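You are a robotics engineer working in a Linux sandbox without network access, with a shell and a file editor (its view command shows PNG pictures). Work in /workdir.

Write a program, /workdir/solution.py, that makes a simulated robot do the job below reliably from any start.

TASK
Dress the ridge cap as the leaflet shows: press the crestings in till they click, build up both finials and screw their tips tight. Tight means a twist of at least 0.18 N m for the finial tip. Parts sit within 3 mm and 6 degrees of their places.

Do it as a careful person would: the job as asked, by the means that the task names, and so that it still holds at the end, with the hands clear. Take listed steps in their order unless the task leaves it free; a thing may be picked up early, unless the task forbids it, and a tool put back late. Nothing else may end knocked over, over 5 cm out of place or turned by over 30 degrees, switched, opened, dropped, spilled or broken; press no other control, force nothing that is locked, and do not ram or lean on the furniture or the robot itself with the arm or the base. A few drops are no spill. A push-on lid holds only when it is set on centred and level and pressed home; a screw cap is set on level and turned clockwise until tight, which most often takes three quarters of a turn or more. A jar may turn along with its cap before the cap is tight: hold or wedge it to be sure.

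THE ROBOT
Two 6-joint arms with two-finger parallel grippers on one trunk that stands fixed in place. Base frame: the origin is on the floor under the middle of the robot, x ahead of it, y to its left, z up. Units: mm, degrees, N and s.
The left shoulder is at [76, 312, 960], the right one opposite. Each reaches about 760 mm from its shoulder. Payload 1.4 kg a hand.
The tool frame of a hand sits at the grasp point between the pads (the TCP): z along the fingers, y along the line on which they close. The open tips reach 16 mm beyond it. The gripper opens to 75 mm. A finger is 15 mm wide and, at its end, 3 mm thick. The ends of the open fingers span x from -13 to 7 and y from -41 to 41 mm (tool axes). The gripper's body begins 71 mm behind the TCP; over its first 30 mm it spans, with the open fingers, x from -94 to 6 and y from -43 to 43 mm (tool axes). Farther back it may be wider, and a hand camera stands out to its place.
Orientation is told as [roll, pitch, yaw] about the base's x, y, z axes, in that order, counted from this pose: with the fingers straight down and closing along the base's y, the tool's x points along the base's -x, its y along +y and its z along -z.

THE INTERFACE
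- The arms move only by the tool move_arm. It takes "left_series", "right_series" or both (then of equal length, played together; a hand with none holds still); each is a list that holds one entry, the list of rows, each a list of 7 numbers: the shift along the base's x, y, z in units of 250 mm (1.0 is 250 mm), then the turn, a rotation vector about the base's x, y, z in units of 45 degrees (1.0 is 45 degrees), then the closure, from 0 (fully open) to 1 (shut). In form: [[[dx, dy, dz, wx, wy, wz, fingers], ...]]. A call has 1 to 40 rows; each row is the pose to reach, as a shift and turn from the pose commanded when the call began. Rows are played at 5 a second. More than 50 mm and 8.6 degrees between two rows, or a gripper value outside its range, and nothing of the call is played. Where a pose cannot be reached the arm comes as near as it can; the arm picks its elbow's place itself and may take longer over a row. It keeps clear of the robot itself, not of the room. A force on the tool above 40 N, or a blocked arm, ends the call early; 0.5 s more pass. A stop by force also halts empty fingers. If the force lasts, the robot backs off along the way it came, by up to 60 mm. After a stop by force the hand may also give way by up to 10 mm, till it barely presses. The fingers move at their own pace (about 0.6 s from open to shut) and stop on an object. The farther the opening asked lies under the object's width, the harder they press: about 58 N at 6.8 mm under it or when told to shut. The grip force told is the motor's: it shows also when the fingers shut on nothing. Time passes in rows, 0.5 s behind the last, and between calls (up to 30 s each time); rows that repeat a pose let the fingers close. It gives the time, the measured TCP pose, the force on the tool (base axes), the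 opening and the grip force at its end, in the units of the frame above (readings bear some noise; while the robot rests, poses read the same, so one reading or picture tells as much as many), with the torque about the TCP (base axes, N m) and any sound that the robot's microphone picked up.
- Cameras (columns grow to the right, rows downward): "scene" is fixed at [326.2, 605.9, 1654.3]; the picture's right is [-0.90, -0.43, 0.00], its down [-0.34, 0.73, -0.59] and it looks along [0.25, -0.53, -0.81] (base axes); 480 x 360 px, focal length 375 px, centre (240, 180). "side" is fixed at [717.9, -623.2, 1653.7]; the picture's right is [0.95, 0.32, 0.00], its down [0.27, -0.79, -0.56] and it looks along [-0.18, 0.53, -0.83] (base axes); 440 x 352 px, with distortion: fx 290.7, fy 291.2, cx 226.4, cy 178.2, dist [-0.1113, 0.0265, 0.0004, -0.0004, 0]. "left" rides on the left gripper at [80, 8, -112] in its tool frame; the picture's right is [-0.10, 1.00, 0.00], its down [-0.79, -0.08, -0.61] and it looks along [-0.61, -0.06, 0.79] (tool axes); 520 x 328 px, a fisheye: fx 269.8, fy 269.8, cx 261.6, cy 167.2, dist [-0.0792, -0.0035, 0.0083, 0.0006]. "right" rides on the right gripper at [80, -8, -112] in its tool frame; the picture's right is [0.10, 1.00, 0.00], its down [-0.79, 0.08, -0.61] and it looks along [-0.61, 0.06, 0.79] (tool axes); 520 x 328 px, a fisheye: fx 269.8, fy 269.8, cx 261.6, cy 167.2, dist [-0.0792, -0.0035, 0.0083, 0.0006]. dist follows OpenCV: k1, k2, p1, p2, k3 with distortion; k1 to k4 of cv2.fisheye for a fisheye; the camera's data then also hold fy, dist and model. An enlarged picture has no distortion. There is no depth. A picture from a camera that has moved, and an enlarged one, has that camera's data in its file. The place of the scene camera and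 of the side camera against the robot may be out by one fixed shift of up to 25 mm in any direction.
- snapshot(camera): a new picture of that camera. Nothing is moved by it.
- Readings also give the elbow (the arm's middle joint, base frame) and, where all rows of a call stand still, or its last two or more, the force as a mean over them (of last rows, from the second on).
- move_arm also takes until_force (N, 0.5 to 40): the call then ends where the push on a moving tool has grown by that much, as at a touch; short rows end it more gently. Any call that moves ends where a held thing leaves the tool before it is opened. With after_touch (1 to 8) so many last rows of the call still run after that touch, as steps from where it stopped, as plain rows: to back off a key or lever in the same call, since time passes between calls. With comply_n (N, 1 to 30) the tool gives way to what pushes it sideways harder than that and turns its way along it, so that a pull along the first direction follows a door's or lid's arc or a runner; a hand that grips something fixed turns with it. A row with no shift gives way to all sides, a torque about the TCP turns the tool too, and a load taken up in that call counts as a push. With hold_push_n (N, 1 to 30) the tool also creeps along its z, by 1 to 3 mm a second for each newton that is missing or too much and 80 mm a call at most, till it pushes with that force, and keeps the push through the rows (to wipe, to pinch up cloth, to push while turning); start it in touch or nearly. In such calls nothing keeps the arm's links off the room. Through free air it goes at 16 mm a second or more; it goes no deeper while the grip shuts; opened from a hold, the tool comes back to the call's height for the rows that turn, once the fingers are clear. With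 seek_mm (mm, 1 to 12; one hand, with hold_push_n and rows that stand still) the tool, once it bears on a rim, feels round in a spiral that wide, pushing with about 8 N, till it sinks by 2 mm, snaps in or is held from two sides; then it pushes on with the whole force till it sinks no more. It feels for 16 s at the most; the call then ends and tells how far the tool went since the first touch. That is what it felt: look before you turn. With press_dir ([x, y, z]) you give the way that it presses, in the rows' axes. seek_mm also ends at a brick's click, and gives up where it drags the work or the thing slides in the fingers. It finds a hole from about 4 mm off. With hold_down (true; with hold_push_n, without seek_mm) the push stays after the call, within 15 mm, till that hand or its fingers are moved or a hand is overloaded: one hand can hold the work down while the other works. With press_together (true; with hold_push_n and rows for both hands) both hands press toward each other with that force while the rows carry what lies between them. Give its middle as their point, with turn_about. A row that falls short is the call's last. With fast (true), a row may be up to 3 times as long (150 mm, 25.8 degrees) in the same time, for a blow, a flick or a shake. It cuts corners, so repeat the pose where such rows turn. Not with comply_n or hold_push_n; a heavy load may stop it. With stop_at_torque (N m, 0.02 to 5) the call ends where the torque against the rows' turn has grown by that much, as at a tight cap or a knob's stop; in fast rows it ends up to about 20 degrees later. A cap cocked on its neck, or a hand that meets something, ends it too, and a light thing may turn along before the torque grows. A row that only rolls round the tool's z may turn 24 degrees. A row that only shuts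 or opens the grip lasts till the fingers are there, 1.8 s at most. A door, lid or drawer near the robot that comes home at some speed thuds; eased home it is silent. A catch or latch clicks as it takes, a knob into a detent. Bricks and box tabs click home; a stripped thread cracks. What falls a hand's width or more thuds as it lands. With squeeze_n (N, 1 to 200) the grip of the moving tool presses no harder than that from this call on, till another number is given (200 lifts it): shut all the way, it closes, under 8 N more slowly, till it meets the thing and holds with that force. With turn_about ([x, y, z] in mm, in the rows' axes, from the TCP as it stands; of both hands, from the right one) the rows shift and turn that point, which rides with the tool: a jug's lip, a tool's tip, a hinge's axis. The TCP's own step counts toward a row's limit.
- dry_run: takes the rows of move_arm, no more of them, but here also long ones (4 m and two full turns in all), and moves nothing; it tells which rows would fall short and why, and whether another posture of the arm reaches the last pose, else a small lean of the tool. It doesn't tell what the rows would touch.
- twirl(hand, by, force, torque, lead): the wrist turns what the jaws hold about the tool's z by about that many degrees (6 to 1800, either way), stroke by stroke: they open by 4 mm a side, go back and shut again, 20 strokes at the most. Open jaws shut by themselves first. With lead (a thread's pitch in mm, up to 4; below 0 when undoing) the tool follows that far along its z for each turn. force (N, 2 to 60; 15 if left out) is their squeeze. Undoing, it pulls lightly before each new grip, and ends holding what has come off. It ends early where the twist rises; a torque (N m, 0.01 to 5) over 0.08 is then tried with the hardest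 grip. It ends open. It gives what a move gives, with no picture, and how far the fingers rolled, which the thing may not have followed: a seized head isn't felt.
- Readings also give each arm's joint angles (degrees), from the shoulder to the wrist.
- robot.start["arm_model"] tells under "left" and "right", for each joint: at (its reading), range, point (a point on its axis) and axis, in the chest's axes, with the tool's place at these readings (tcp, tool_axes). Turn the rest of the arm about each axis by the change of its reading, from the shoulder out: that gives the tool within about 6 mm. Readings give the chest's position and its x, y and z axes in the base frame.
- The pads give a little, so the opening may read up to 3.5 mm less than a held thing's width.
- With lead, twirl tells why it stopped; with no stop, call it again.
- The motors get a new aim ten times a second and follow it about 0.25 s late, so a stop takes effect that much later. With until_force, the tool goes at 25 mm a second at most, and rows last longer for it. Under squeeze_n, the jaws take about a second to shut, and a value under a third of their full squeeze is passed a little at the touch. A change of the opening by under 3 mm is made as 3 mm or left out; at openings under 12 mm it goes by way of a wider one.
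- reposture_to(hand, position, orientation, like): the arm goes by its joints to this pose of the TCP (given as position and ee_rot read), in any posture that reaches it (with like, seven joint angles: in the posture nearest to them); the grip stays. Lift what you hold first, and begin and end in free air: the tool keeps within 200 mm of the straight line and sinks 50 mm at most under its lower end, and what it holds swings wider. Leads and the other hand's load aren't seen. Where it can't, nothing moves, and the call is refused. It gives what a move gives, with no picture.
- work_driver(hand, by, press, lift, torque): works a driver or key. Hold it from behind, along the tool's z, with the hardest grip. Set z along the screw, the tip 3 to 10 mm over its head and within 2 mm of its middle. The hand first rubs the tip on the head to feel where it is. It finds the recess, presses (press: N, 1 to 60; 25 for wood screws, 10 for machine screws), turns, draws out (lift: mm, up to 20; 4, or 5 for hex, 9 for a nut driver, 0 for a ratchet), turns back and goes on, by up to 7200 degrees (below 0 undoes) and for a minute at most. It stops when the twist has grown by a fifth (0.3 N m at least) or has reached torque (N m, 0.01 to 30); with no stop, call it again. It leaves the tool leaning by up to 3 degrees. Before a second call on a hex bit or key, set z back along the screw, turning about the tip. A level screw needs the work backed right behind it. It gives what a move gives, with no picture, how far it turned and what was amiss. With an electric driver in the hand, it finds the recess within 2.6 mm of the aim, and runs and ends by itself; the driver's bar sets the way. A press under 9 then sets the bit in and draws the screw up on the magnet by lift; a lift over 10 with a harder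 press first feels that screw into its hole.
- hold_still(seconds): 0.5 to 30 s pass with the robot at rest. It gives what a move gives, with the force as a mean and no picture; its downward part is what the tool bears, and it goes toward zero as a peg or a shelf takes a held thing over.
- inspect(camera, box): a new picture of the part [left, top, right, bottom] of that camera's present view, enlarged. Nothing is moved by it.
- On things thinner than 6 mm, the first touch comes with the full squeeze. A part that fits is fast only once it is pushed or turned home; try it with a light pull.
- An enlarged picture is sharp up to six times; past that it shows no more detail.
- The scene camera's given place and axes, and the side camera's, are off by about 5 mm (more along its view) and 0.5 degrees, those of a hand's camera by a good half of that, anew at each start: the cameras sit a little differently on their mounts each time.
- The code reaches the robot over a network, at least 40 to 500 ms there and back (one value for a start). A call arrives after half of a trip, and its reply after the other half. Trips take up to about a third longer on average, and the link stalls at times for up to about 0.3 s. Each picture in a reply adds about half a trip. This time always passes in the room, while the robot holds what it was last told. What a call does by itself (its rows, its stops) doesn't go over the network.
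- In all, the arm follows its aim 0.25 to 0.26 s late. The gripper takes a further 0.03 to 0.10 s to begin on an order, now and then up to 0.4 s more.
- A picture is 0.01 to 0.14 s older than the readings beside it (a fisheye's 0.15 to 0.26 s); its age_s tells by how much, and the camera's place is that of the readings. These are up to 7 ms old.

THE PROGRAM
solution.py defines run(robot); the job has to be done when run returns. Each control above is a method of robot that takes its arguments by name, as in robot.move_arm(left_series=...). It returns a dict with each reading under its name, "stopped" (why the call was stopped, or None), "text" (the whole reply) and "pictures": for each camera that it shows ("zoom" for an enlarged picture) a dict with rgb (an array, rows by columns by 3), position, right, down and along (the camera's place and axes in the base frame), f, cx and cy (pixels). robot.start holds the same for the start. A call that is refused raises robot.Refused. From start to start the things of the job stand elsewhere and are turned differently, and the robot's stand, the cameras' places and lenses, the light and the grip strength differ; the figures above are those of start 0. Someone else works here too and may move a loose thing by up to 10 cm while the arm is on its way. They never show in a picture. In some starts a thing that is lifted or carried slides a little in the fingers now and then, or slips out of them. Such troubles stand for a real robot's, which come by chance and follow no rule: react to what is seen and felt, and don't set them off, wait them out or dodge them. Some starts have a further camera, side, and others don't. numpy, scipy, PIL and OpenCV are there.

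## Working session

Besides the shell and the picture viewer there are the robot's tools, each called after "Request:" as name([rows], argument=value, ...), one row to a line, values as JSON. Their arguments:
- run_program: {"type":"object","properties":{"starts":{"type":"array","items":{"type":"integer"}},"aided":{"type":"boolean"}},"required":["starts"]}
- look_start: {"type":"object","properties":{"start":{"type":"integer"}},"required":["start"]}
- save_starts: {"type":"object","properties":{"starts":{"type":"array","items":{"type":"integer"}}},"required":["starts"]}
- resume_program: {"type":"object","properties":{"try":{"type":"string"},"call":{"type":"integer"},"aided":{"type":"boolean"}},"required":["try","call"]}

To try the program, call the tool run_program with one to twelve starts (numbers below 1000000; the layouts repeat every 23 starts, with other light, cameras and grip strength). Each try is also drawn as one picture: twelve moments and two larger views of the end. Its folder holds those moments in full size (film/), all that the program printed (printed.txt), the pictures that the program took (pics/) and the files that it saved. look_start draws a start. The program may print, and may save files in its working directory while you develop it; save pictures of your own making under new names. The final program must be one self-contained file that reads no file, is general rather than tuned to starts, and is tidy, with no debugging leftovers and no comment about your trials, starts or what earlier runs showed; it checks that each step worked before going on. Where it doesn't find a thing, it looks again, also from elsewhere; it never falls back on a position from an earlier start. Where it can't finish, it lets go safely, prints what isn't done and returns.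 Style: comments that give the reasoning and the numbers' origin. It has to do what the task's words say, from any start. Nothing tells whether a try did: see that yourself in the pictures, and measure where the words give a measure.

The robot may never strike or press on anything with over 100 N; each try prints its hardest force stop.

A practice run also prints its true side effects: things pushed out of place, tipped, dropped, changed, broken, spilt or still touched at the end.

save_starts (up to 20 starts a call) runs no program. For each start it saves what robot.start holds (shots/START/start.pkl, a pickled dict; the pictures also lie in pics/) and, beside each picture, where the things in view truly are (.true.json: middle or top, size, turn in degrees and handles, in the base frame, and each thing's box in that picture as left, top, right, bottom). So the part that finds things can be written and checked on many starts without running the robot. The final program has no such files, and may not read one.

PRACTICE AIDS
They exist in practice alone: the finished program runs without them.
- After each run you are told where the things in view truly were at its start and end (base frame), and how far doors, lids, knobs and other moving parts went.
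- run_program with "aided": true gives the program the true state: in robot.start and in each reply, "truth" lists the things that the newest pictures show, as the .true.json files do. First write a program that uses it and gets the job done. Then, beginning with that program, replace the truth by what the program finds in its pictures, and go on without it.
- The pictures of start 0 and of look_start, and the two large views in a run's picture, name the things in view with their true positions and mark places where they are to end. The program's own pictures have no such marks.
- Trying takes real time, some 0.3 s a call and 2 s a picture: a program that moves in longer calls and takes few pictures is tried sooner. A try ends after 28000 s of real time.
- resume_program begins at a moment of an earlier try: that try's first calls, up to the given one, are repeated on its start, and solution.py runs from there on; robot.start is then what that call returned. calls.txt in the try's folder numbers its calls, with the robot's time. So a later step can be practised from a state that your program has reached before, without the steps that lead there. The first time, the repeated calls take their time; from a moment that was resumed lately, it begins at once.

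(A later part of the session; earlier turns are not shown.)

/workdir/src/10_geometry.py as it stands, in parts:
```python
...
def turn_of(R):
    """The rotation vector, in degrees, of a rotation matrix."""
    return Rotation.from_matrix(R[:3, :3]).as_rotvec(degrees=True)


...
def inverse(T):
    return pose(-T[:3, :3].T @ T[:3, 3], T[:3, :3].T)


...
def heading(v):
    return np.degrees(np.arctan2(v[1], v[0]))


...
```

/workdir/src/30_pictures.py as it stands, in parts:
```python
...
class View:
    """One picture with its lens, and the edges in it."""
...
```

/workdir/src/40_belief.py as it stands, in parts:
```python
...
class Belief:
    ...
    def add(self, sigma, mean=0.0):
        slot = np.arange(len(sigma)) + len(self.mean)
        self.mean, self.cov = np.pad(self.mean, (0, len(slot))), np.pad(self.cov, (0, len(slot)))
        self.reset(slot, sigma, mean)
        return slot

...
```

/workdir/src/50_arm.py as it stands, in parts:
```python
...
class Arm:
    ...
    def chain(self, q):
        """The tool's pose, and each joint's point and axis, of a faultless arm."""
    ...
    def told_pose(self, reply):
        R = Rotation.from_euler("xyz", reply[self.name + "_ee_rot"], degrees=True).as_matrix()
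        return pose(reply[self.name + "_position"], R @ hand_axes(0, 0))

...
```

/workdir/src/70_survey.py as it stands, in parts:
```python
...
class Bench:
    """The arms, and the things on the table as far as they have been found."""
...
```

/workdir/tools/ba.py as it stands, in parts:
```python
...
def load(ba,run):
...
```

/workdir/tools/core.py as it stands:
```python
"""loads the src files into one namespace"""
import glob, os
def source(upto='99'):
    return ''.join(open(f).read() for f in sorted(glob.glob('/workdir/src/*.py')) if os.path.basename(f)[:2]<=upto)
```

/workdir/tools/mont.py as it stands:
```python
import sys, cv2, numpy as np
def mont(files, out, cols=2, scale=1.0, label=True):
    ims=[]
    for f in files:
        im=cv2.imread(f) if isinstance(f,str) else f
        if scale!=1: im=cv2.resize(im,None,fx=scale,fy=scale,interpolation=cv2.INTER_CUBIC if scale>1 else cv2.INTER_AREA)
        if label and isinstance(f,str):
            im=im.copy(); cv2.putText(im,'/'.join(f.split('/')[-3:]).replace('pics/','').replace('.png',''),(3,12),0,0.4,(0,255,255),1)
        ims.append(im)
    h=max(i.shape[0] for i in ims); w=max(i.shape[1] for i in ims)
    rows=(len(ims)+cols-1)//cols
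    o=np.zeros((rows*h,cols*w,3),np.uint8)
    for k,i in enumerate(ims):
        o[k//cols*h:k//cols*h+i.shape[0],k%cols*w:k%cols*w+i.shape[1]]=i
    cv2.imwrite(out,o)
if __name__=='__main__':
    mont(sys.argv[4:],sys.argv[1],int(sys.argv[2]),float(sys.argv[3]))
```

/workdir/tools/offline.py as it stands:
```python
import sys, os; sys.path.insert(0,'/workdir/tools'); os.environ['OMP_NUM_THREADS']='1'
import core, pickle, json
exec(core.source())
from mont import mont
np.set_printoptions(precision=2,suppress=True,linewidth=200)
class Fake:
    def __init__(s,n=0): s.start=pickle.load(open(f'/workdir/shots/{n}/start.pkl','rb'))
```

View /workdir/start0/pics/000_scene.png

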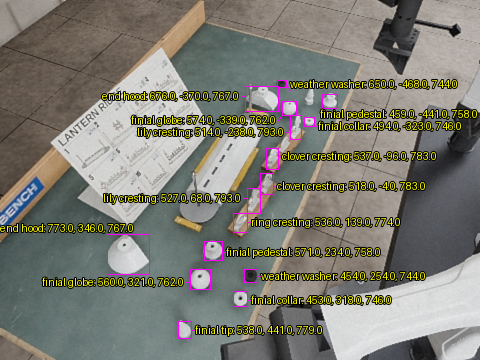

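```bash
cd /workdir; ls runs runs/011_start0 | head -80; cat runs/011_start0/log.txt | cut -c1-260 | sed -n 1,140p
```

```text
runs:
002_start0
003_start0
004_start0
005_start0
006_start0
006_start5
007_start0
008_start0
008_start1
009_start0
009_start2
009_start4
010_start0
011_start0
011_start4
011_start9

runs/011_start0:
calls.txt
film
film.png
layout.pkl
log.txt
looks.pkl
o0002.jpg
o0003.jpg
o0004.jpg
o0005.jpg
o0006.jpg
o0008.jpg
o0011.jpg
o0012.jpg
o0014.jpg
o0017.jpg
o0020.jpg
o0021.jpg
o0023.jpg
o0024.jpg
o0027.jpg
o0028.jpg
o0030.jpg
o0033.jpg
o0034.jpg
o0035.jpg
o0036.jpg
o0037.jpg
o0038.jpg
o0039.jpg
o0040.jpg
o0041.jpg
o0042.jpg
o0043.jpg
o0044.jpg
o0046.jpg
o0048.jpg
o0050.jpg
o0052.jpg
o0056.jpg
o0058.jpg
o0060.jpg
o0062.jpg
o0064.jpg
o0066.jpg
o0068.jpg
o0070.jpg
o0072.jpg
o0074.jpg
o0076.jpg
o0078.jpg
o0080.jpg
o0082.jpg
o0084.jpg
o0086.jpg
o0088.jpg
o0090.jpg
o0092.jpg
o0094.jpg
o0096.jpg
o0098.jpg
[2 3s]   fit l [2] d [0. 0. 0.] [ 0. -0.  0.] f1:0.86/85 f-1:0.89/84
[4 5s]   fit l [2, 3, 4] d [0. 0. 0.] [ 0. -0.  0.] f1:0.87/296 f-1:0.83/300
[5 6s]   fit l [5] d [-1.73  0.55 -9.27] [ 2.15  1.19 -1.98] ridge:0.60/342
[6 8s]   fit l [6] d [-0.57  0.43  0.62] [ 0.12  0.08 -0.01] ridge:0.63/341
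[8 11s]   fit l [8] d [-10.52  -3.86   5.  ] [0.44 0.65 0.21] hood:0.64/229
[11 15s]   fit l [11] d [-0.8   0.22  1.8 ] [ 0.13  0.24 -0.5 ] globe:0.84/113
[12 17s]   fit l [12] d [ 0.25 -0.22  0.04] [ 0.01 -0.01  0.09] lily:0.62/285
[14 20s]   fit l [14] d [ 0.24 -0.45  0.  ] [ 0.01 -0.02  0.12] clover:0.79/260
[17 25s]   fit l [17] d [0.01 0.   0.1 ] [0.01 0.01 0.04] ring:0.89/222
[20 28s]   fit l [20] d [-3.44 -3.53 -1.1 ] [ 0.39  0.13 -1.06] ridge:0.69/286 hood:0.86/18 globe:0.87/31 lily:0.74/64 clover:0.70/73 ring:0.75/50
[21 29s]   fit l [21] d [ 0.08 -0.24  0.3 ] [ 0.01  0.04 -0.04] washer:0.91/125
[23 32s]   fit l [23] d [ 0.06 -0.04  0.07] [ 0.01  0.   -0.03] collar:0.75/104
[24 34s]   fit l [24] d [-0.18 -0.2   0.1 ] [0.   0.02 0.06] tip:0.84/81
[27 39s]   fit l [27] d [-8.1   1.26  0.22] [-0.25 -0.11 -1.27] ridge:0.70/215 hood:0.73/50 globe:0.84/33 lily:0.61/46 clover:0.53/50 ring:0.71/39 washer:0.86/32 collar:0.66/33 tip:0.87/36
[28 40s]   fit l [28] d [-0.43 -0.03  0.03] [ 0.02 -0.02 -0.01] pedestal:0.57/189
[30 43s]   fit l [30] d [-2.43  3.99 -2.33] [ 0.3   0.39 -0.91] ridge:0.68/224 hood:0.80/67 globe:0.48/18 lily:0.59/24 ring:0.66/43 pedestal:0.66/48
[33 48s]   fit r [33] d [0. 0. 0.] [ 0. -0.  0.] f1:0.86/83 f-1:0.83/85
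[35 49s]   fit r [33, 34, 35] d [0. 0. 0.] [ 0. -0.  0.] f1:0.84/299 f-1:0.83/297
[36 50s]   fit r [36] d [-7.15 -3.65  0.66] [ 0.98  1.29 -0.71] ridge:0.66/361 hood:0.86/40 globe:0.91/22 lily:0.68/51 clover:0.68/67 ring:0.79/39 washer:0.96/19 tip:0.96/9 pedestal:0.86/32
[37 52s]   fit r [37] d [-1.65  0.71 -0.46] [ 0.06  0.01 -0.15] hood:0.73/224
[38 53s]   fit r [38] d [ 0.36 -0.07 -0.51] [ 0.05 -0.03  0.03] globe:0.85/105
[39 55s]   fit r [39] d [ 0.32  0.03 -0.06] [ 0.01 -0.01  0.04] pedestal:0.82/45
[40 57s]   fit r [40] d [-0.   -0.06  0.01] [ 0.   -0.   -0.01] lily:0.64/254
[41 58s]   fit r [41] d [-0.01  0.07  0.04] [-0.  0.  0.] tip:0.92/63
[42 60s]   fit r [42] d [ 0.13  0.02 -0.02] [0.   0.   0.02] washer:0.94/54
[43 62s]   fit r [43] d [-0.02  0.18  0.05] [0.   0.01 0.01] clover:0.74/323
[44 64s]   fit r [44] d [ 0.03  0.   -0.03] [ 0.   -0.01  0.01] ring:0.91/221
[46 67s]   fit r [46] d [ 0.13 -0.08 -0.05] [0.01 0.   0.01] collar:0.78/96
[48 70s]   fit r [48] d [-1.2  -2.66  1.17] [-0.22  0.04 -0.35] ridge:0.66/305 hood:0.86/38 globe:0.85/20 lily:0.65/48 clover:0.65/67 ring:0.70/36 washer:0.89/20 collar:0.72/19 tip:0.92/22 pedestal:0.70/31 hood:0.81/46 globe:0.89/29 pedestal:0.88/42 lily:0.71/
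[50 73s]   fit r [50] d [ 1.75 -2.03  2.59] [ 0.04 -0.15 -0.75] ridge:0.69/214 hood:0.89/27 lily:0.68/37 clover:0.70/41 ring:0.73/26 pedestal:0.56/20 hood:0.80/57 globe:0.83/33 pedestal:0.86/56 lily:0.74/53 tip:0.88/38 washer:0.79/24 clover:0.79/53 ring:0.74/4
[52 75s]   fit r [52] d [-0.6  -0.48 -0.66] [0.26 0.3  0.11] ridge:0.72/315 hood:0.89/26 hood:0.79/78 globe:0.74/30 lily:0.73/26 washer:0.92/33 clover:0.60/55 ring:0.80/41
[54 79s]     ridge [662.19 -49.08 740.  ] yaw 91.1 
[54 79s]     hood [752.89 334.4  740.23] yaw 69.3 ('err', array([-14.82,   2.29,   0.26]), 68.0)
[54 79s]     globe [545.84 320.42 739.55] yaw -0.0 ('err', array([-14.15,  -0.57,  -0.45]), 56.0)
[54 79s]     lily [516.15  67.19 759.74] yaw 83.5 ('err', array([-10.83,  -0.82,  -0.26]), -97.0)
[54 79s]     clover [507.89  -4.31 759.68] yaw 83.4 ('err', array([-10.08,  -0.29,   0.78]), -97.0)
[54 79s]     ring [524.   138.63 759.65] yaw 83.5 ('err', array([-11.99,  -0.37,   0.  ]), -97.0)
[54 79s]     washer [440.18 253.56 739.84] yaw -0.0 ('err', array([-13.82,  -0.44,  -0.16]), 76.0)
[54 79s]     collar [437.66 318.03 740.07] yaw -0.0 ('err', array([-15.33,   0.03,   0.07]), 77.0)
[54 79s]     tip [520.82 441.51 740.41] yaw -0.0 ('err', array([-17.2 ,   0.48,   0.91]), -117.0)
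[54 79s]     pedestal [559.03 236.   739.94] yaw 0.0 ('err', array([-11.97,   2.  ,  -0.06]), 84.0)
[54 79s]     hood [ 675.02 -353.78  739.92] yaw -93.8 ('err', array([-1.96,  1.38, -0.06]), -94.0)
[54 79s]     globe [ 569.76 -339.14  740.41] yaw 0.0 ('err', array([-4.24, -0.15,  0.41]), -76.0)
[54 79s]     pedestal [ 456.07 -443.94  740.04] yaw 0.0 ('err', array([-2.93, -2.94,  0.04]), -117.0)
[54 79s]     lily [ 508.07 -238.67  759.69] yaw 81.6 ('err', array([-5.9 , -0.66, -0.31]), -99.0)
[54 79s]     tip [ 523.63 -420.35  740.18] yaw 0.0 
[54 79s]     washer [ 648.51 -468.33  739.77] yaw 0.0 ('err', array([-1.49, -0.33, -0.23]), -98.0)
[54 79s]     clover [528.53 -96.6  759.67] yaw 81.6 ('err', array([-8.47, -0.59,  0.77]), -99.0)
[54 79s]     ring [ 517.9  -167.68  759.9 ] yaw 81.7 
[54 79s]     collar [ 489.35 -324.11  740.53] yaw -0.0 ('err', array([-4.65, -1.11,  0.53]), -77.0)
[54 79s] left off [ 0.43 -0.23  0.39  2.28  0.74 -3.6 ] sag [ 0.   -0.01  0.03  0.07 -0.01  0.  ] play [-0.01 -0.   -0.    0.   -0.01 -0.02] base [-1.19 -0.82  0.68] mount [ 0.75 -4.77 -0.09  0.18 -0.01  0.13] lead [-0.26 -0.73 -0.28 -1.07 -0.98 -0.72  0.19  0
[54 79s] right off [-0.42 -0.31  0.16  1.19 -1.07  0.99] sag [ 0.   -0.02  0.01  0.04 -0.    0.  ] play [ 0.    0.    0.   -0.01 -0.01 -0.01] base [-0.53 -1.09 -1.31] mount [-2.46 -2.68  1.9   0.09 -0.12  0.  ] lead [-0.34 -0.9  -1.18 -0.88 -0.84 -1.03  0.41  
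[56 83s]   fit l [56] d [-12.9    3.76 -32.81] [0.92 5.45 0.21] ridge:0.69/350 hood:0.84/58 lily:0.19/66 clover:0.52/50 ring:0.14/10 hood:0.72/35 globe:0.62/17 pedestal:0.54/22 lily:0.62/29 tip:0.67/19 washer:0.68/13 clover:0.44/52 ring:0.39/24 collar:0.54/11
[58 86s]   fit l [58] d [16.44 -8.52 30.96] [-1.24 -4.72  0.15] ridge:0.68/271 hood:0.38/26 clover:0.30/12 hood:0.88/42 globe:0.67/21 pedestal:0.71/26 lily:0.58/48 tip:0.97/27 washer:0.65/12 clover:0.61/84 ring:0.70/48 collar:0.46/19
[60 89s]   fit l [60] d [-2.98 -0.13 -1.73] [0.35 0.26 0.48] ridge:0.76/269 hood:0.69/38 lily:0.72/57 clover:0.58/61 ring:0.29/6 hood:0.79/26 globe:0.75/16 pedestal:0.60/21 lily:0.58/29 tip:0.90/17 washer:0.73/12 clover:0.49/37 ring:0.76/21 collar:0.44/14
[62 92s]   fit l [62] d [-3.42 -3.27 -2.36] [ 0.13  0.29 -0.14] ridge:0.65/214 hood:0.74/57 globe:0.93/49 lily:0.73/61 clover:0.65/60 ring:0.65/57 tip:0.93/44 pedestal:0.50/59 hood:0.91/15 clover:0.64/39 ring:0.62/9
[64 95s]   fit l [64] d [-1.98 -1.51  0.66] [-0.05 -0.24 -0.08] ridge:0.74/267 hood:0.85/56 globe:0.83/29 lily:0.60/59 clover:0.64/67 ring:0.72/55 tip:0.93/17 pedestal:0.51/51 hood:0.91/31 globe:0.62/12 lily:0.36/7 washer:0.72/12 clover:0.67/48 ring:0.66/30
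[66 97s]   fit l [66] d [-2.25 -2.78 -1.54] [-0.31  0.3  -0.35] ridge:0.76/232 hood:0.78/54 globe:0.89/41 lily:0.62/62 clover:0.63/61 ring:0.70/58 washer:0.91/46 collar:0.70/44 tip:0.94/49 pedestal:0.68/52 hood:0.82/22 clover:0.72/54 ring:0.78/8
[68 101s]   fit l [68] d [1.51 3.66 5.7 ] [ 0.26 -0.92  0.65] ridge:0.84/233 lily:0.76/47 clover:0.87/46 hood:0.74/31 globe:0.67/17 pedestal:0.64/19 lily:0.93/26 tip:0.66/21 washer:0.67/11 clover:0.58/50 ring:0.61/19 collar:0.42/10
[70 104s]   fit l [70] d [-1.33 -2.59 -0.91] [-0.11 -0.09 -0.09] ridge:0.70/249 hood:0.77/64 globe:0.81/35 lily:0.52/56 clover:0.55/56 ring:0.77/54 tip:0.81/6 pedestal:0.73/59 hood:0.57/25 globe:0.85/13 pedestal:0.67/20 lily:0.74/32 tip:0.75/19 washer:0.79/11 
[72 107s]   fit l [72] d [3.16 0.44 0.02] [-0.07 -0.39  0.25] ridge:0.26/52 hood:0.84/33
[74 110s]   fit l [74] d [-0.01 -2.32  2.5 ] [ 0.1  -0.15 -0.53] ridge:0.79/162 hood:0.87/57 globe:0.75/16 lily:0.68/98 clover:0.73/109 ring:0.80/83 pedestal:0.69/55 hood:0.85/40 globe:0.57/17 pedestal:0.72/28 lily:0.64/48 tip:0.89/26 washer:0.74/13 clover:0.7
[76 113s]   fit l [76] d [-0.02 -0.06 -0.82] [0.35 0.05 0.3 ] ridge:0.78/317 hood:0.83/61 lily:0.68/78 clover:0.79/83 ring:0.84/60 pedestal:0.81/8 hood:0.76/34 globe:0.77/12 pedestal:0.66/21 lily:0.62/37 tip:0.98/21 washer:0.76/10 clover:0.67/55 ring:0.74/36 c
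[78 116s]   fit l [78] d [-1.17 -0.15 -0.01] [-0.02  0.2  -0.14] ridge:0.82/338 hood:0.82/58 globe:0.86/46 lily:0.60/84 clover:0.76/89 ring:0.78/75 tip:0.92/46 pedestal:0.65/64 hood:0.84/37 globe:0.44/14 lily:0.19/9 washer:0.75/12 clover:0.68/69 ring:0.73/38
[80 118s]   fit l [80] d [-1.77 -3.    0.09] [ 0.16  0.34 -0.58] ridge:0.93/133 hood:0.82/62 tip:0.91/17
[82 120s]   fit l [82] d [3.03 1.76 1.43] [ 0.06 -0.4   0.26] ridge:0.77/174 hood:0.81/57 globe:0.86/41 lily:0.73/98 clover:0.75/113 ring:0.79/80 pedestal:0.73/61 hood:0.87/42 globe:0.70/20 pedestal:0.76/15 lily:0.64/50 tip:0.92/26 washer:0.72/15 clover:0.67/8
[84 122s]   fit l [84] d [-1.67 -0.88 -1.01] [ 0.2   0.35 -0.15] ridge:0.81/207 hood:0.84/65
[86 125s]   fit l [86] d [ 0.77 -0.34  0.  ] [ 0.07  0.17 -0.03] ridge:0.77/305 hood:0.79/51 globe:0.83/40 lily:0.71/84 clover:0.67/100 ring:0.76/74 tip:0.90/40 pedestal:0.70/58 hood:0.88/38 globe:0.76/11 lily:0.62/50 tip:1.00/24 washer:0.90/8 clover:0.69/77 r
[88 127s]   fit l [88] d [-0.47  0.56 -0.08] [0.09 0.04 0.02] ridge:0.85/74
[90 130s]   fit l [90] d [ 0.09 -1.89 -2.37] [ 0.7   0.51 -0.43] ridge:0.75/163 hood:0.83/46 globe:0.83/34 lily:0.73/97 clover:0.76/128 ring:0.83/78 tip:0.78/28 pedestal:0.80/50 hood:0.74/37 globe:0.00/8 lily:0.66/42 clover:0.60/103 ring:0.83/55
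[92 132s]   fit l [92] d [-0.63  0.92  4.32] [ 0.14 -0.36  0.12] ridge:0.81/91 hood:0.89/77 tip:0.90/8
[94 135s]   fit l [94] d [-0.73 -0.31 -0.23] [ 0.09  0.24 -0.05] ridge:0.75/301 hood:0.86/37 globe:0.81/39 lily:0.68/82 clover:0.72/99 ring:0.83/73 washer:0.93/32 collar:0.80/42 tip:0.87/41 pedestal:0.72/59 hood:0.84/37 clover:0.79/80 ring:0.75/44
[96 138s]   fit l [96] d [-1.18  0.37  2.07] [-0.09 -0.2  -0.  ] ridge:0.81/66 hood:0.80/67 tip:0.72/12 pedestal:0.88/16
[98 141s]   fit l [98] d [ 0.32 -0.88  0.1 ] [ 0.45  0.17 -0.29] ridge:0.74/191 hood:0.86/46 globe:0.85/30 lily:0.64/83 clover:0.69/123 ring:0.82/71 collar:0.87/6 tip:0.86/34 pedestal:0.79/52 hood:0.78/28 clover:0.71/124 ring:0.80/46
[100 143s]   fit l [100] d [-0.03  1.97  3.75] [-0.04 -0.35  0.22] ridge:0.87/167 hood:0.87/76 tip:0.96/18
[102 146s]   fit l [102] d [-0.72 -0.87  1.1 ] [-0.17 -0.3   0.04] ridge:0.65/185 hood:0.84/43 globe:0.86/48 lily:0.63/57 clover:0.73/55 ring:0.75/54 washer:0.87/47 collar:0.61/19 tip:0.87/52 pedestal:0.78/57 hood:0.87/29 globe:0.97/15 pedestal:0.55/11 lily:0.
[104 149s]   fit l [104] d [-0.58 -0.3  -2.23] [ 0.28  0.3  -0.05] ridge:0.80/282 hood:0.82/54 globe:0.82/11 lily:0.58/73 clover:0.74/80 ring:0.82/54 tip:0.94/14 pedestal:0.72/26 hood:0.89/35 globe:0.54/12 lily:0.66/40 tip:0.98/21 washer:0.72/9 clover:0.67/62 
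[106 151s]   fit l [106] d [-1.15 -0.92  1.53] [-0.25 -0.26 -0.03] ridge:0.74/250 hood:0.77/59 globe:0.87/47 lily:0.69/56 clover:0.62/56 ring:0.75/54 washer:0.91/27 tip:0.90/53 pedestal:0.78/58 hood:0.79/30 washer:0.70/8 clover:0.75/39 ring:0.67/21
[109 155s]   fit r [109] d [-1.3  -0.62 -2.79] [ 0.08  0.7  -0.19] ridge:0.81/294 hood:0.84/33 globe:0.94/17 lily:0.66/39 clover:0.71/58 ring:0.86/22 washer:0.64/15 collar:0.48/14 tip:0.83/19 pedestal:0.61/28 clover:0.69/65
[111 157s]   fit r [111] d [-1.37 -0.41  1.99] [0.3  0.29 0.09] ridge:0.80/312 hood:0.81/34 globe:0.62/10 lily:0.71/54 clover:0.70/75 ring:0.75/36 pedestal:0.75/21 hood:0.85/17 globe:0.73/38 pedestal:0.78/59 lily:0.76/91 tip:0.95/44 washer:0.87/23 clover:0.74/
[113 160s]   fit r [113] d [-1.24 -0.04 -1.39] [-0.04  0.21 -0.06] ridge:0.78/214 hood:0.85/27 globe:0.89/24 lily:0.74/65 clover:0.64/92 ring:0.71/45 washer:0.93/24 collar:0.55/21 tip:0.91/25 pedestal:0.75/34 clover:0.77/92
[115 163s]   fit r [115] d [-2.4  -1.38  1.12] [ 0.08  0.6  -0.14] ridge:0.77/280 hood:0.75/30 globe:0.83/14 lily:0.62/34 clover:0.61/48 ring:0.72/20 washer:0.83/14 collar:0.55/13 tip:0.92/17 pedestal:0.88/10 hood:0.79/75 globe:0.87/42 lily:0.70/75 washer:0.92
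[117 166s]   fit r [117] d [-1.83  3.43 -2.11] [0.15 0.11 0.46] ridge:0.72/210 hood:0.93/14 globe:0.97/24 lily:0.69/62 clover:0.65/81 ring:0.84/40 washer:0.92/25 collar:0.62/22 tip:0.92/26 pedestal:0.79/38 hood:0.89/22 clover:0.82/21
[119 169s]   fit r [119] d [-0.98 -1.27 -1.3 ] [0.05 0.23 0.03] ridge:0.79/201 hood:0.86/42 globe:0.85/26 lily:0.70/79 clover:0.79/125 ring:0.79/55 pedestal:0.85/41 hood:0.86/48 globe:0.92/26 lily:0.68/83 tip:0.91/11 washer:0.84/20 clover:0.78/134 ring:0.87/78
[121 172s]   fit r [121] d [-2.01  3.08 -1.64] [-0.04  0.12  0.06] ridge:0.75/197 hood:0.92/25 globe:0.94/26 lily:0.65/66 clover:0.68/25 ring:0.92/45 washer:0.89/26 collar:0.57/21 tip:0.81/27 pedestal:0.81/40
[123 176s]   fit r [123] d [-0.53 -1.87 -1.23] [0.03 0.33 0.11] ridge:0.82/214 hood:0.87/46 lily:0.73/93 clover:0.78/132 ring:0.79/55 hood:0.84/52 globe:0.96/21 lily:0.67/86 tip:0.93/37 washer:0.89/20 clover:0.85/150 ring:0.80/81 collar:0.82/33
[125 179s]   fit r [125] d [-2.14  2.29 -0.31] [0.05 0.16 0.24] ridge:0.82/340 hood:0.91/43 globe:0.78/23 lily:0.70/63 clover:0.79/19 ring:0.68/45 washer:0.93/16 collar:0.61/11 tip:0.89/25 pedestal:0.87/34 hood:0.83/11
[127 181s]   fit r [127] d [-1.43 -2.    1.15] [-0.12  0.27 -0.02] ridge:0.72/167 hood:0.90/35 globe:0.69/21 lily:0.73/67 clover:0.70/102 ring:0.71/44 washer:0.88/22 collar:0.47/19 tip:0.80/24 pedestal:0.65/29 hood:0.94/15 lily:0.67/40 clover:0.72/116 ring:0.7
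[129 184s]   fit r [129] d [ 1.01  0.14 -1.49] [ 0.13 -0.02  0.35] ridge:0.77/214 hood:0.90/42 hood:0.91/48 washer:0.93/11
[131 188s]   fit r [131] d [-0.7   0.29  0.88] [0.33 0.08 0.1 ] ridge:0.72/199 hood:0.74/51 globe:0.83/37 lily:0.74/83 tip:0.93/43 washer:0.88/23 clover:0.60/45 ring:0.65/57
[133 190s]   fit r [133] d [ 0.66 -0.6   0.84] [-0.02 -0.15  0.01] ridge:0.79/347 hood:0.89/34 hood:0.81/45 clover:0.95/7
[135 192s]   fit r [135] d [-1.36  1.01  0.92] [0.13 0.43 0.16] ridge:0.74/316 hood:0.86/28 globe:0.72/17 lily:0.73/47 clover:0.66/68 ring:0.85/28 tip:0.71/18 pedestal:0.70/16 hood:0.78/54 globe:0.62/25 lily:0.62/52 tip:0.92/20 washer:0.84/24 clover:0.75/90 ri
[137 195s]   fit r [137] d [-0.39  0.79  0.29] [0.   0.09 0.02] ridge:0.80/227 hood:0.85/31 globe:0.76/11 lily:0.64/30 clover:0.79/56 ring:0.71/17 washer:0.82/15 collar:0.42/14 tip:0.82/18 pedestal:0.74/24 clover:0.86/59
[139 198s]   fit r [139] d [-0.52 -1.31  0.95] [-0.11  0.23 -0.19] ridge:0.83/165 globe:0.78/18 lily:0.56/35 clover:0.63/48 ring:0.76/27 washer:0.75/16 collar:0.47/13 tip:0.83/19 pedestal:0.70/21 hood:0.81/54 globe:0.72/42 lily:0.61/84 tip:0.93/55 washer:0.82/
[141 200s]   fit r [141] d [ 0.84 -0.11  0.59] [ 0.02 -0.29 -0.1 ] ridge:0.64/304 hood:0.90/22 globe:0.69/18 lily:0.62/38 clover:0.58/54 ring:0.69/24 washer:0.87/17 collar:0.59/15 tip:0.70/20 pedestal:0.69/23 hood:0.83/74 globe:0.79/36 lily:0.57/73 washer:0.87
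[143 204s]   fit r [143] d [-1.65  1.94 -0.74] [-0.05  0.19  0.42] ridge:0.80/197 hood:0.86/17 globe:0.76/21 lily:0.76/65 clover:0.68/93 ring:0.75/41 washer:0.90/22 collar:0.50/20 tip:0.93/24 pedestal:0.86/29 hood:0.80/55 lily:0.85/13 clover:0.77/118 ring:0.87
[145 206s]   fit r [145] d [ 0.9  -0.11  0.6 ] [ 0.03 -0.2  -0.08] ridge:0.71/197 hood:0.87/33 lily:0.62/43 clover:0.55/61 ring:0.56/17 pedestal:0.76/17 hood:0.80/84 washer:0.94/31 clover:0.67/68
[147 209s]   fit r [147] d [-0.36  0.17 -0.19] [0.05 0.12 0.09] ridge:0.81/157 hood:0.94/21 globe:0.77/22 lily:0.73/66 clover:0.76/97 ring:0.80/43 washer:0.92/23 collar:0.55/20 tip:0.90/24 pedestal:0.71/33 hood:0.85/53 globe:0.84/36 lily:0.78/91 washer:0.91/21
[149 213s]   fit r [149] d [-1.74  1.51 -1.59] [-0.03  0.1   0.13] ridge:0.77/161 hood:0.93/42 globe:0.93/24 lily:0.87/24 ring:0.64/39 washer:0.88/25 collar:0.58/22 tip:0.93/25 pedestal:0.68/36
[151 216s]   fit r [151] d [-1.09  0.99  0.11] [0.04 0.3  0.41] ridge:0.71/158 hood:0.88/33 globe:0.69/18 lily:0.62/52 clover:0.70/77 ring:0.73/36 washer:0.75/13 tip:0.83/20 pedestal:0.74/20 hood:0.81/55 globe:0.67/31 lily:0.65/45 washer:0.91/26 clover:0.77/10
[153 218s]   fit r [153] d [ 1.1  -0.59  1.23] [ 0.09 -0.24  0.09] ridge:0.80/335 hood:0.88/34 globe:0.70/20 lily:0.68/55 clover:0.70/70 ring:0.77/37 tip:0.86/24 pedestal:0.80/28 hood:0.81/43 clover:0.78/36
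[155 220s]   fit r [155] d [0.78 0.04 0.95] [-0.14 -0.02 -0.19] ridge:0.77/307 hood:0.92/29 globe:0.59/15 lily:0.66/31 clover:0.60/49 ring:0.57/16 washer:0.70/16 collar:0.56/14 tip:0.74/18 pedestal:0.84/18 hood:0.76/86 globe:0.83/50 lily:0.61/72 washer:0.90/35
[157 223s]   fit r [157] d [-0.3  -1.93 -0.8 ] [-0.07  0.21 -0.14] ridge:0.79/328 hood:0.90/28 globe:0.62/15 lily:0.52/31 clover:0.67/51 ring:0.57/15 washer:0.88/15 collar:0.52/15 tip:0.78/19 pedestal:0.72/18 hood:0.80/52 lily:0.70/28 clover:0.63/63 ring:0.80/
[159 225s]   fit r [159] d [-0.33  0.95  1.27] [0.01 0.11 0.17] ridge:0.76/273 hood:0.86/28 globe:0.74/15 lily:0.66/39 clover:0.76/51 ring:0.70/25 washer:0.85/15 collar:0.61/13 tip:0.79/18 pedestal:0.83/16 hood:0.80/59 globe:0.80/44 lily:0.68/79 tip:0.93/50 wa
[160 228s]     ridge [663.22 -47.51 739.97] yaw 90.4 
[160 228s]     hood [758.   335.46 739.99] yaw 69.2 ('err', array([-9.71,  3.2 ,  0.08]), 68.0)
[160 228s]     globe [550.   323.53 740.24] yaw -0.0 ('err', array([-9.96,  2.54,  0.24]), 56.0)
[160 228s]     lily [518.42  69.52 759.61] yaw 83.1 ('err', array([-8.56,  1.49, -0.39]), -97.0)
[160 228s]     clover [509.42  -1.99 759.74] yaw 83.0 ('err', array([-8.53,  2.01,  0.84]), -97.0)
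[160 228s]     ring [527.25 140.88 759.41] yaw 83.2 ('err', array([-8.73,  1.86, -0.24]), -97.0)
[160 228s]     washer [444.5  256.18 740.28] yaw -0.0 ('err', array([-9.5 ,  2.19,  0.28]), 76.0)
[160 228s]     collar [442.22 320.24 740.29] yaw -0.0 ('err', array([-10.78,   2.24,   0.29]), 77.0)
[160 228s]     tip [526.4  444.46 740.56] yaw -0.0 ('err', array([-11.69,   3.4 ,   1.06]), -117.0)
[160 228s]     pedestal [561.6  236.79 740.02] yaw -0.0 ('err', array([-9.42,  2.82,  0.02]), 84.0)
[160 228s]     hood [ 673.27 -352.47  740.23] yaw -94.5 ('err', array([-3.91,  2.84,  0.32]), -94.0)
[160 228s]     globe [ 568.48 -337.01  740.71] yaw -0.0 ('err', array([-5.5 ,  1.98,  0.71]), -76.0)
[160 228s]     pedestal [ 454.42 -440.81  740.31] yaw 0.0 ('err', array([-4.58,  0.2 ,  0.31]), -117.0)
[160 228s]     lily [ 507.99 -236.44  759.87] yaw 81.1 ('err', array([-5.94,  1.58, -0.13]), -99.0)
[160 228s]     tip [ 522.11 -417.49  740.5 ] yaw -0.0 
[160 228s]     washer [ 646.54 -466.5   739.83] yaw 0.0 ('err', array([-3.45,  1.49, -0.17]), -98.0)
[160 228s]     clover [530.18 -94.18 759.58] yaw 81.1 ('err', array([-6.83,  1.81,  0.68]), -99.0)
[160 228s]     ring [ 518.94 -165.32  759.7 ] yaw 81.1 
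[160 228s]     collar [ 489.15 -321.13  740.6 ] yaw 0.0 ('err', array([-4.84,  1.87,  0.6 ]), -77.0)
[160 228s] left off [ 0.14 -0.35 -0.12  2.85  0.86 -4.45] sag [ 0.    0.08 -0.02  0.03  0.03  0.  ] play [-0.04  0.   -0.01  0.01 -0.05 -0.06] base [-1.26 -2.27  1.2 ] mount [ 0.73 -4.78 -0.08  0.17  0.    0.13] lead [-0.15 -0.82 -1.45 -1.55 -0.85 -0.61  0.15 
[160 228s] right off [-0.07 -0.38  0.11  1.13 -1.03  1.76] sag [0.   0.02 0.01 0.23 0.08 0.  ] play [-0.04 -0.   -0.   -0.04 -0.05 -0.05] base [-1.8  -1.65  1.02] mount [-2.49 -2.68  1.9   0.09 -0.11 -0.  ] lead [-0.51 -1.44 -1.41 -1.26 -1.09 -0.97  0.24  0.85
```

```bash
cd /workdir; sed -n 50,62p runs/011_start0/calls.txt | cut -c1-400; cat > /tmp/a.py <<'E'
exec(open('/workdir/tools/offline.py').read())
f=Fake(); run='runs/011_start0'; f.start=pickle.load(open(run+'/start.pkl','rb')); b=Bench(f)
L=pickle.load(open(run+'/looks.pkl','rb'))
a=b.arms[0]
print(a.points, a.axes, a.zero, a.limits)
for r in L:
    if r['arm']=='left' and r['views'][0][0]>=54:
        n,p=r['views'][0]; p['rgb']=np.zeros((328,520,3),np.uint8)
        T=View(p).told_pose@inverse(a.told_mount); P=a.chain(r['q'])[0]
        print(n,r['q'],T[:3,3],P[:3,3]-T[:3,3],turn_of(P@inverse(T)), r['tool'][:3,3]-T[:3,3], turn_of(r['tool']@inverse(T)))
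print(f.start.keys())
E
python3 /tmp/a.py
```

```text
50 47.0 s snapshot
51 49.1 s move_arm
52 49.4 s snapshot
53 49.9 s inspect
54 52.8 s move_arm
55 56.3 s move_arm
56 56.5 s snapshot
57 59.4 s move_arm
58 59.6 s snapshot
59 62.3 s move_arm
60 62.5 s snapshot
61 65.1 s move_arm
62 65.3 s snapshot
[[  60.06  299.99  919.2 ]
 [  76.16  311.88  960.1 ]
 [  95.77  326.48 1223.  ]
 [ 297.7   476.44 1205.1 ]
 [ 328.9   499.63 1130.8 ]
 [ 296.8   476.24 1095.8 ]] [[ 0.    0.   -1.  ]
 [-0.6   0.8   0.  ]
 [-0.6   0.8   0.  ]
 [-0.6   0.8   0.  ]
 [ 0.8   0.6  -0.01]
 [ 0.01 -0.    1.  ]] [-36.6    5.3  102.52  72.66  90.65 -35.69] [[-148.  -88.    2.  -88.    2. -118.]
 [ 173.  118.  175.   88.  178.  118.]]
56 [  5.72  60.34  18.29  66.87  68.18 -26.67] [631.74 198.95 981.25] [-0.01  0.   -0.  ] [-0. -0.  0.] [-22.71   4.04 -36.77] [ 3.36  6.52 -2.69]
58 [ 27.6   10.27 119.34  -6.59  90.95   5.53] [477.39  80.05 942.23] [-0.  0.  0.] [ 0.  0. -0.] [ 5.15 -2.28 15.43] [ 3.81 -2.71 -1.52]
60 [ -4.48  26.17  94.91   7.24  57.24 -17.15] [589.04 261.96 952.04] [-0.  0.  0.] [-0. -0.  0.] [-6.42 -0.65 -7.54] [ 3.64  0.82 -1.26]
62 [-17.41   8.06 136.41 -21.14  66.73  -9.84] [474.92 368.39 894.6 ] [-0. -0.  0.] [-0. -0. -0.] [-10.15  -3.21  -9.53] [ 3.3   2.46 -1.73]
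64 [ -1.72   0.3  108.35  30.15  85.93   0.28] [457.86 299.83 993.18] [-0.  0. -0.] [-0. -0.  0.] [-13.37   0.07  -4.56] [ 3.3   2.46 -2.92]
66 [ -6.82   4.87 116.61  25.96  87.75   2.16] [433.28 336.3  920.36] [-0.01 -0.    0.01] [0. 0. 0.] [-15.59  -3.1   -4.64] [ 2.36  3.13 -3.77]
68 [ -1.56  39.5   66.49  25.42  54.13 -26.3 ] [641.06 234.04 978.75] [-0. -0.  0.] [-0. -0.  0.] [-6.43  2.49 -7.75] [ 3.29  0.35 -1.23]
70 [-12.73  10.91 113.62  15.06  61.13 -26.55] [487.91 331.89 929.95] [-0.  0. -0.] [ 0. -0.  0.] [-10.32  -3.23  -6.61] [ 2.68  1.35 -2.53]
72 [-10.14  40.3   56.64  32.91  83.07  -1.85] [ 650.77  386.53 1004.33] [-0. -0. -0.] [ 0. -0.  0.] [ -7.09  -0.29 -12.64] [ 3.08  3.05 -2.04]
74 [24.12 29.4  85.79 32.33 91.45  7.98] [505.75  98.27 913.88] [-0.  0.  0.] [ 0. -0. -0.] [-9.87  3.05 -4.24] [ 4.06  1.46 -3.76]
76 [  9.6    5.46 118.06   8.22  76.56  -7.1 ] [478.73 195.23 947.31] [-0.  0.  0.] [ 0. -0.  0.] [-8.48  1.72 -6.63] [ 4.21  1.14 -2.11]
78 [ 13.55  13.37 107.27  19.99  95.16  13.03] [490.8  201.27 930.56] [-0.    0.    0.01] [ 0.  0. -0.] [-12.18   3.47  -5.51] [ 4.12  2.52 -3.04]
80 [ 12.89  11.09 109.42  10.17 117.52  29.51] [524.2  252.81 966.58] [-0.  0.  0.] [-0.  0.  0.] [-13.6   -0.9   -6.23] [ 4.58  4.24 -2.72]
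82 [25.81 27.65 87.43 32.1  94.82 15.22] [497.35  91.09 919.13] [-0.  0.  0.] [ 0.  0. -0.] [-8.61  6.8  -4.71] [ 4.35  1.48 -3.18]
84 [ 3.98 14.97 97.57 19.01 95.75 11.37] [548.18 273.94 984.95] [-0.  0. -0.] [ 0. -0.  0.] [-12.02   0.92  -7.92] [ 4.22  3.33 -2.5 ]
86 [ 22.27  10.11 114.2   19.18  98.31  18.04] [445.35 153.51 913.26] [-0.  0.  0.] [ 0. -0. -0.] [-10.37   5.24  -4.35] [ 4.45  2.19 -3.22]
88 [-9.69 23.26 92.99  1.35 78.55 -2.39] [617.81 363.45 999.12] [-0.  0. -0.] [-0. -0.  0.] [ -8.13  -0.35 -11.86] [ 3.73  3.04 -1.42]
90 [ 39.3    7.9  127.01  -5.33 123.94  32.  ] [433.04  89.65 919.07] [-0.01  0.    0.01] [-0.  0.  0.] [-8.2   4.82 -7.57] [ 6.51  2.41 -2.29]
92 [  6.64  47.89  40.79  56.1  103.92  30.69] [625.79 252.4  984.09] [-0.  0. -0.] [-0. -0. -0.] [-13.74   2.24  -5.85] [ 3.81  3.72 -3.15]
94 [ 20.98   7.59 118.43  19.31 105.14  28.25] [435.31 180.96 906.85] [-0.  0.  0.] [0. 0. 0.] [-11.88   5.04  -3.68] [ 4.37  2.84 -3.28]
96 [-14.89  25.54  81.46  36.92  94.04  12.43] [535.57 428.65 964.25] [-0.  0.  0.] [0. 0. 0.] [-14.17  -1.7   -4.55] [ 2.16  4.   -3.24]
98 [ 40.76  23.16 100.59  18.24 127.83  46.15] [470.33  47.86 920.64] [-0.    0.    0.01] [ 0. -0.  0.] [-9.07  6.35 -5.13] [ 6.28  2.72 -2.73]
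100 [  9.81  49.71  39.38  57.92 103.38  30.01] [619.35 220.46 971.84] [-0.  0. -0.] [-0. -0. -0.] [-13.31   4.26  -5.27] [ 3.7   3.49 -3.15]
102 [ -6.    24.26  89.28  44.93  81.53 -16.85] [485.08 332.63 918.88] [-0.  0.  0.] [ 0.  0. -0.] [-12.62  -0.39  -1.49] [ 1.96  2.34 -3.88]
104 [ 11.68  -6.33 126.55   7.79  89.6    4.32] [446.02 215.51 968.53] [-0.  0. -0.] [ 0. -0.  0.] [-9.54  3.12 -7.37] [ 4.66  2.07 -2.39]
106 [-8.86 19.42 95.36 37.32 84.24 -7.54] [485.76 355.2  928.29] [-0.  0.  0.] [ 0. -0. -0.] [-13.57  -1.51  -2.53] [ 2.05  2.77 -3.79]
dict_keys(['stopped', 'text', 't', 'left_position', 'left_ee_rot', 'left_contact_force', 'left_ft_torque', 'left_grip_width', 'left_grasp_force', 'left_joint angles', 'left_elbow', 'right_position', 'right_ee_rot', 'right_contact_force', 'right_ft_torque', 'right_grip_width', 'right_grasp_force', 'right_joint angles', 'right_elbow', 'chest position', 'chest axes', 'truth', 'pictures', 'arm_model'])
```

```bash
cd /workdir; python3 tools/mont.py v/m.png 4 1 $(for i in 0 1 2 3 4 5 6 7 8 9 10 11; do echo shots/$i/pics/*scene.png; done); cat > /tmp/a.py <<'E'
exec(open('/workdir/tools/offline.py').read())
import glob
for n in range(12):
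    f=Fake(n); tr=[]
    for g in glob.glob(f'shots/{n}/pics/*.true.json'):
        d=json.load(open(g)); d=d if isinstance(d,list) else d.get('things',d)
        tr+=d
    seen=set()
    for t in tr:
        if 'hood' in t['name']:
            c=np.array(t.get('centre',t.get('middle'))); key=tuple(c)
            if key in seen: continue
            seen.add(key); y=t.get('yaw'); b=c[:2]-15*np.array([np.cos(np.radians(y)),np.sin(np.radians(y))])
            d=b-[60,300*np.sign(b[1])]
            print(n,b.round(),'yaw',y,'radial %.0f bearing %.0f'%(np.linalg.norm(d),heading(d)),end=' | ')
    print(f.start['chest position'])
E
python3 /tmp/a.py
```

```text
0 [767. 332.] yaw 68.0 radial 708 bearing 3 | 0 [ 677. -355.] yaw -94.0 radial 619 bearing -5 | [-0.0, -0.0, 960.1]
1 [733. 301.] yaw 76.0 radial 673 bearing 0 | 1 [ 678. -416.] yaw -64.0 radial 629 bearing -11 | [-0.1, 0.1, 959.9]
2 [756. 285.] yaw 54.0 radial 696 bearing -1 | 2 [ 747. -358.] yaw -84.0 radial 690 bearing -5 | [0.0, -0.1, 960.1]
3 [734. 327.] yaw 80.0 radial 675 bearing 2 | 3 [ 740. -352.] yaw -87.0 radial 682 bearing -4 | [-0.1, -0.1, 959.9]
4 [788. 247.] yaw 76.0 radial 730 bearing -4 | 4 [ 803. -446.] yaw -58.0 radial 757 bearing -11 | [0.2, 0.0, 960.2]
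5 [684. 248.] yaw 93.0 radial 626 bearing -5 | 5 [ 696. -403.] yaw -95.0 radial 645 bearing -9 | [0.2, -0.2, 960.0]
6 [766. 329.] yaw 60.0 radial 706 bearing 2 | 6 [ 747. -356.] yaw -98.0 radial 689 bearing -5 | [0.1, 0.0, 959.9]
7 [762. 343.] yaw 107.0 radial 704 bearing 3 | 7 [ 683. -468.] yaw -98.0 radial 645 bearing -15 | [-0.1, -0.1, 959.9]
8 [783. 304.] yaw 105.0 radial 723 bearing 0 | 8 [ 752. -429.] yaw -86.0 radial 704 bearing -11 | [0.1, 0.1, 960.0]
9 [717. 344.] yaw 87.0 radial 659 bearing 4 | 9 [ 804. -411.] yaw -110.0 radial 752 bearing -8 | [-0.1, -0.1, 960.2]
10 [694. 326.] yaw 102.0 radial 635 bearing 2 | 10 [ 683. -400.] yaw -119.0 radial 631 bearing -9 | [-0.0, 0.0, 960.1]
11 [763. 342.] yaw 88.0 radial 705 bearing 3 | 11 [ 700. -425.] yaw -104.0 radial 652 bearing -11 | [0.0, 0.1, 959.9]
```

View /workdir/v/m.png

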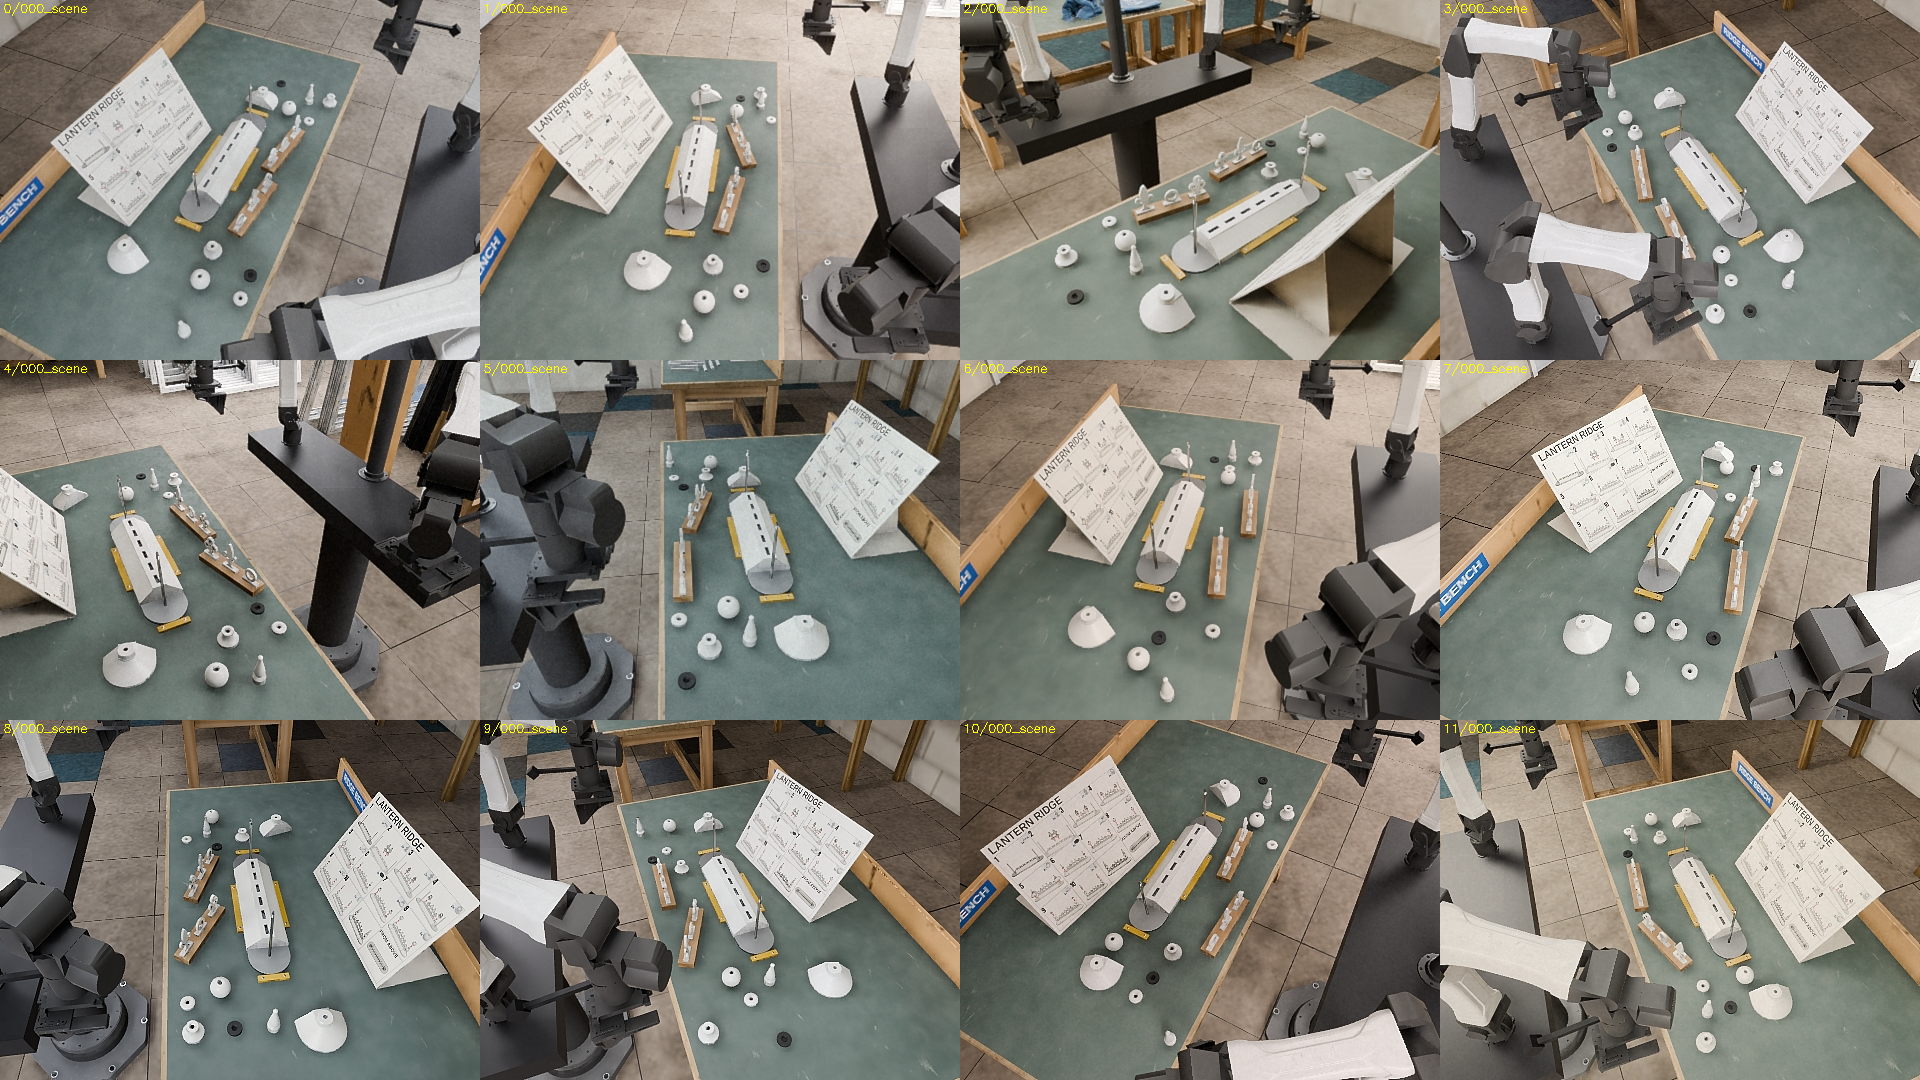

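```bash
cd /workdir; ls runs/011_start0/pics | head -30; python3 tools/mont.py v/m.png 3 0.8 runs/011_start0/o0012.jpg runs/011_start0/o0040.jpg runs/011_start0/o0014.jpg; python3 -c "
import cv2; print(cv2.imread('runs/011_start0/o0012.jpg').shape)"
```

```text
000_left.json
000_left.png
000_right.json
000_right.png
000_scene.json
000_scene.png
000_side.json
000_side.png
002_left.json
002_left.png
003_zoom.json
003_zoom.png
004_zoom.json
004_zoom.png
005_left.json
005_left.png
006_left.json
006_left.png
008_zoom.json
008_zoom.png
009_zoom.json
009_zoom.png
010_zoom.json
010_zoom.png
011_zoom.json
011_zoom.png
012_zoom.json
012_zoom.png
013_zoom.json
013_zoom.png
(520, 520, 3)
```

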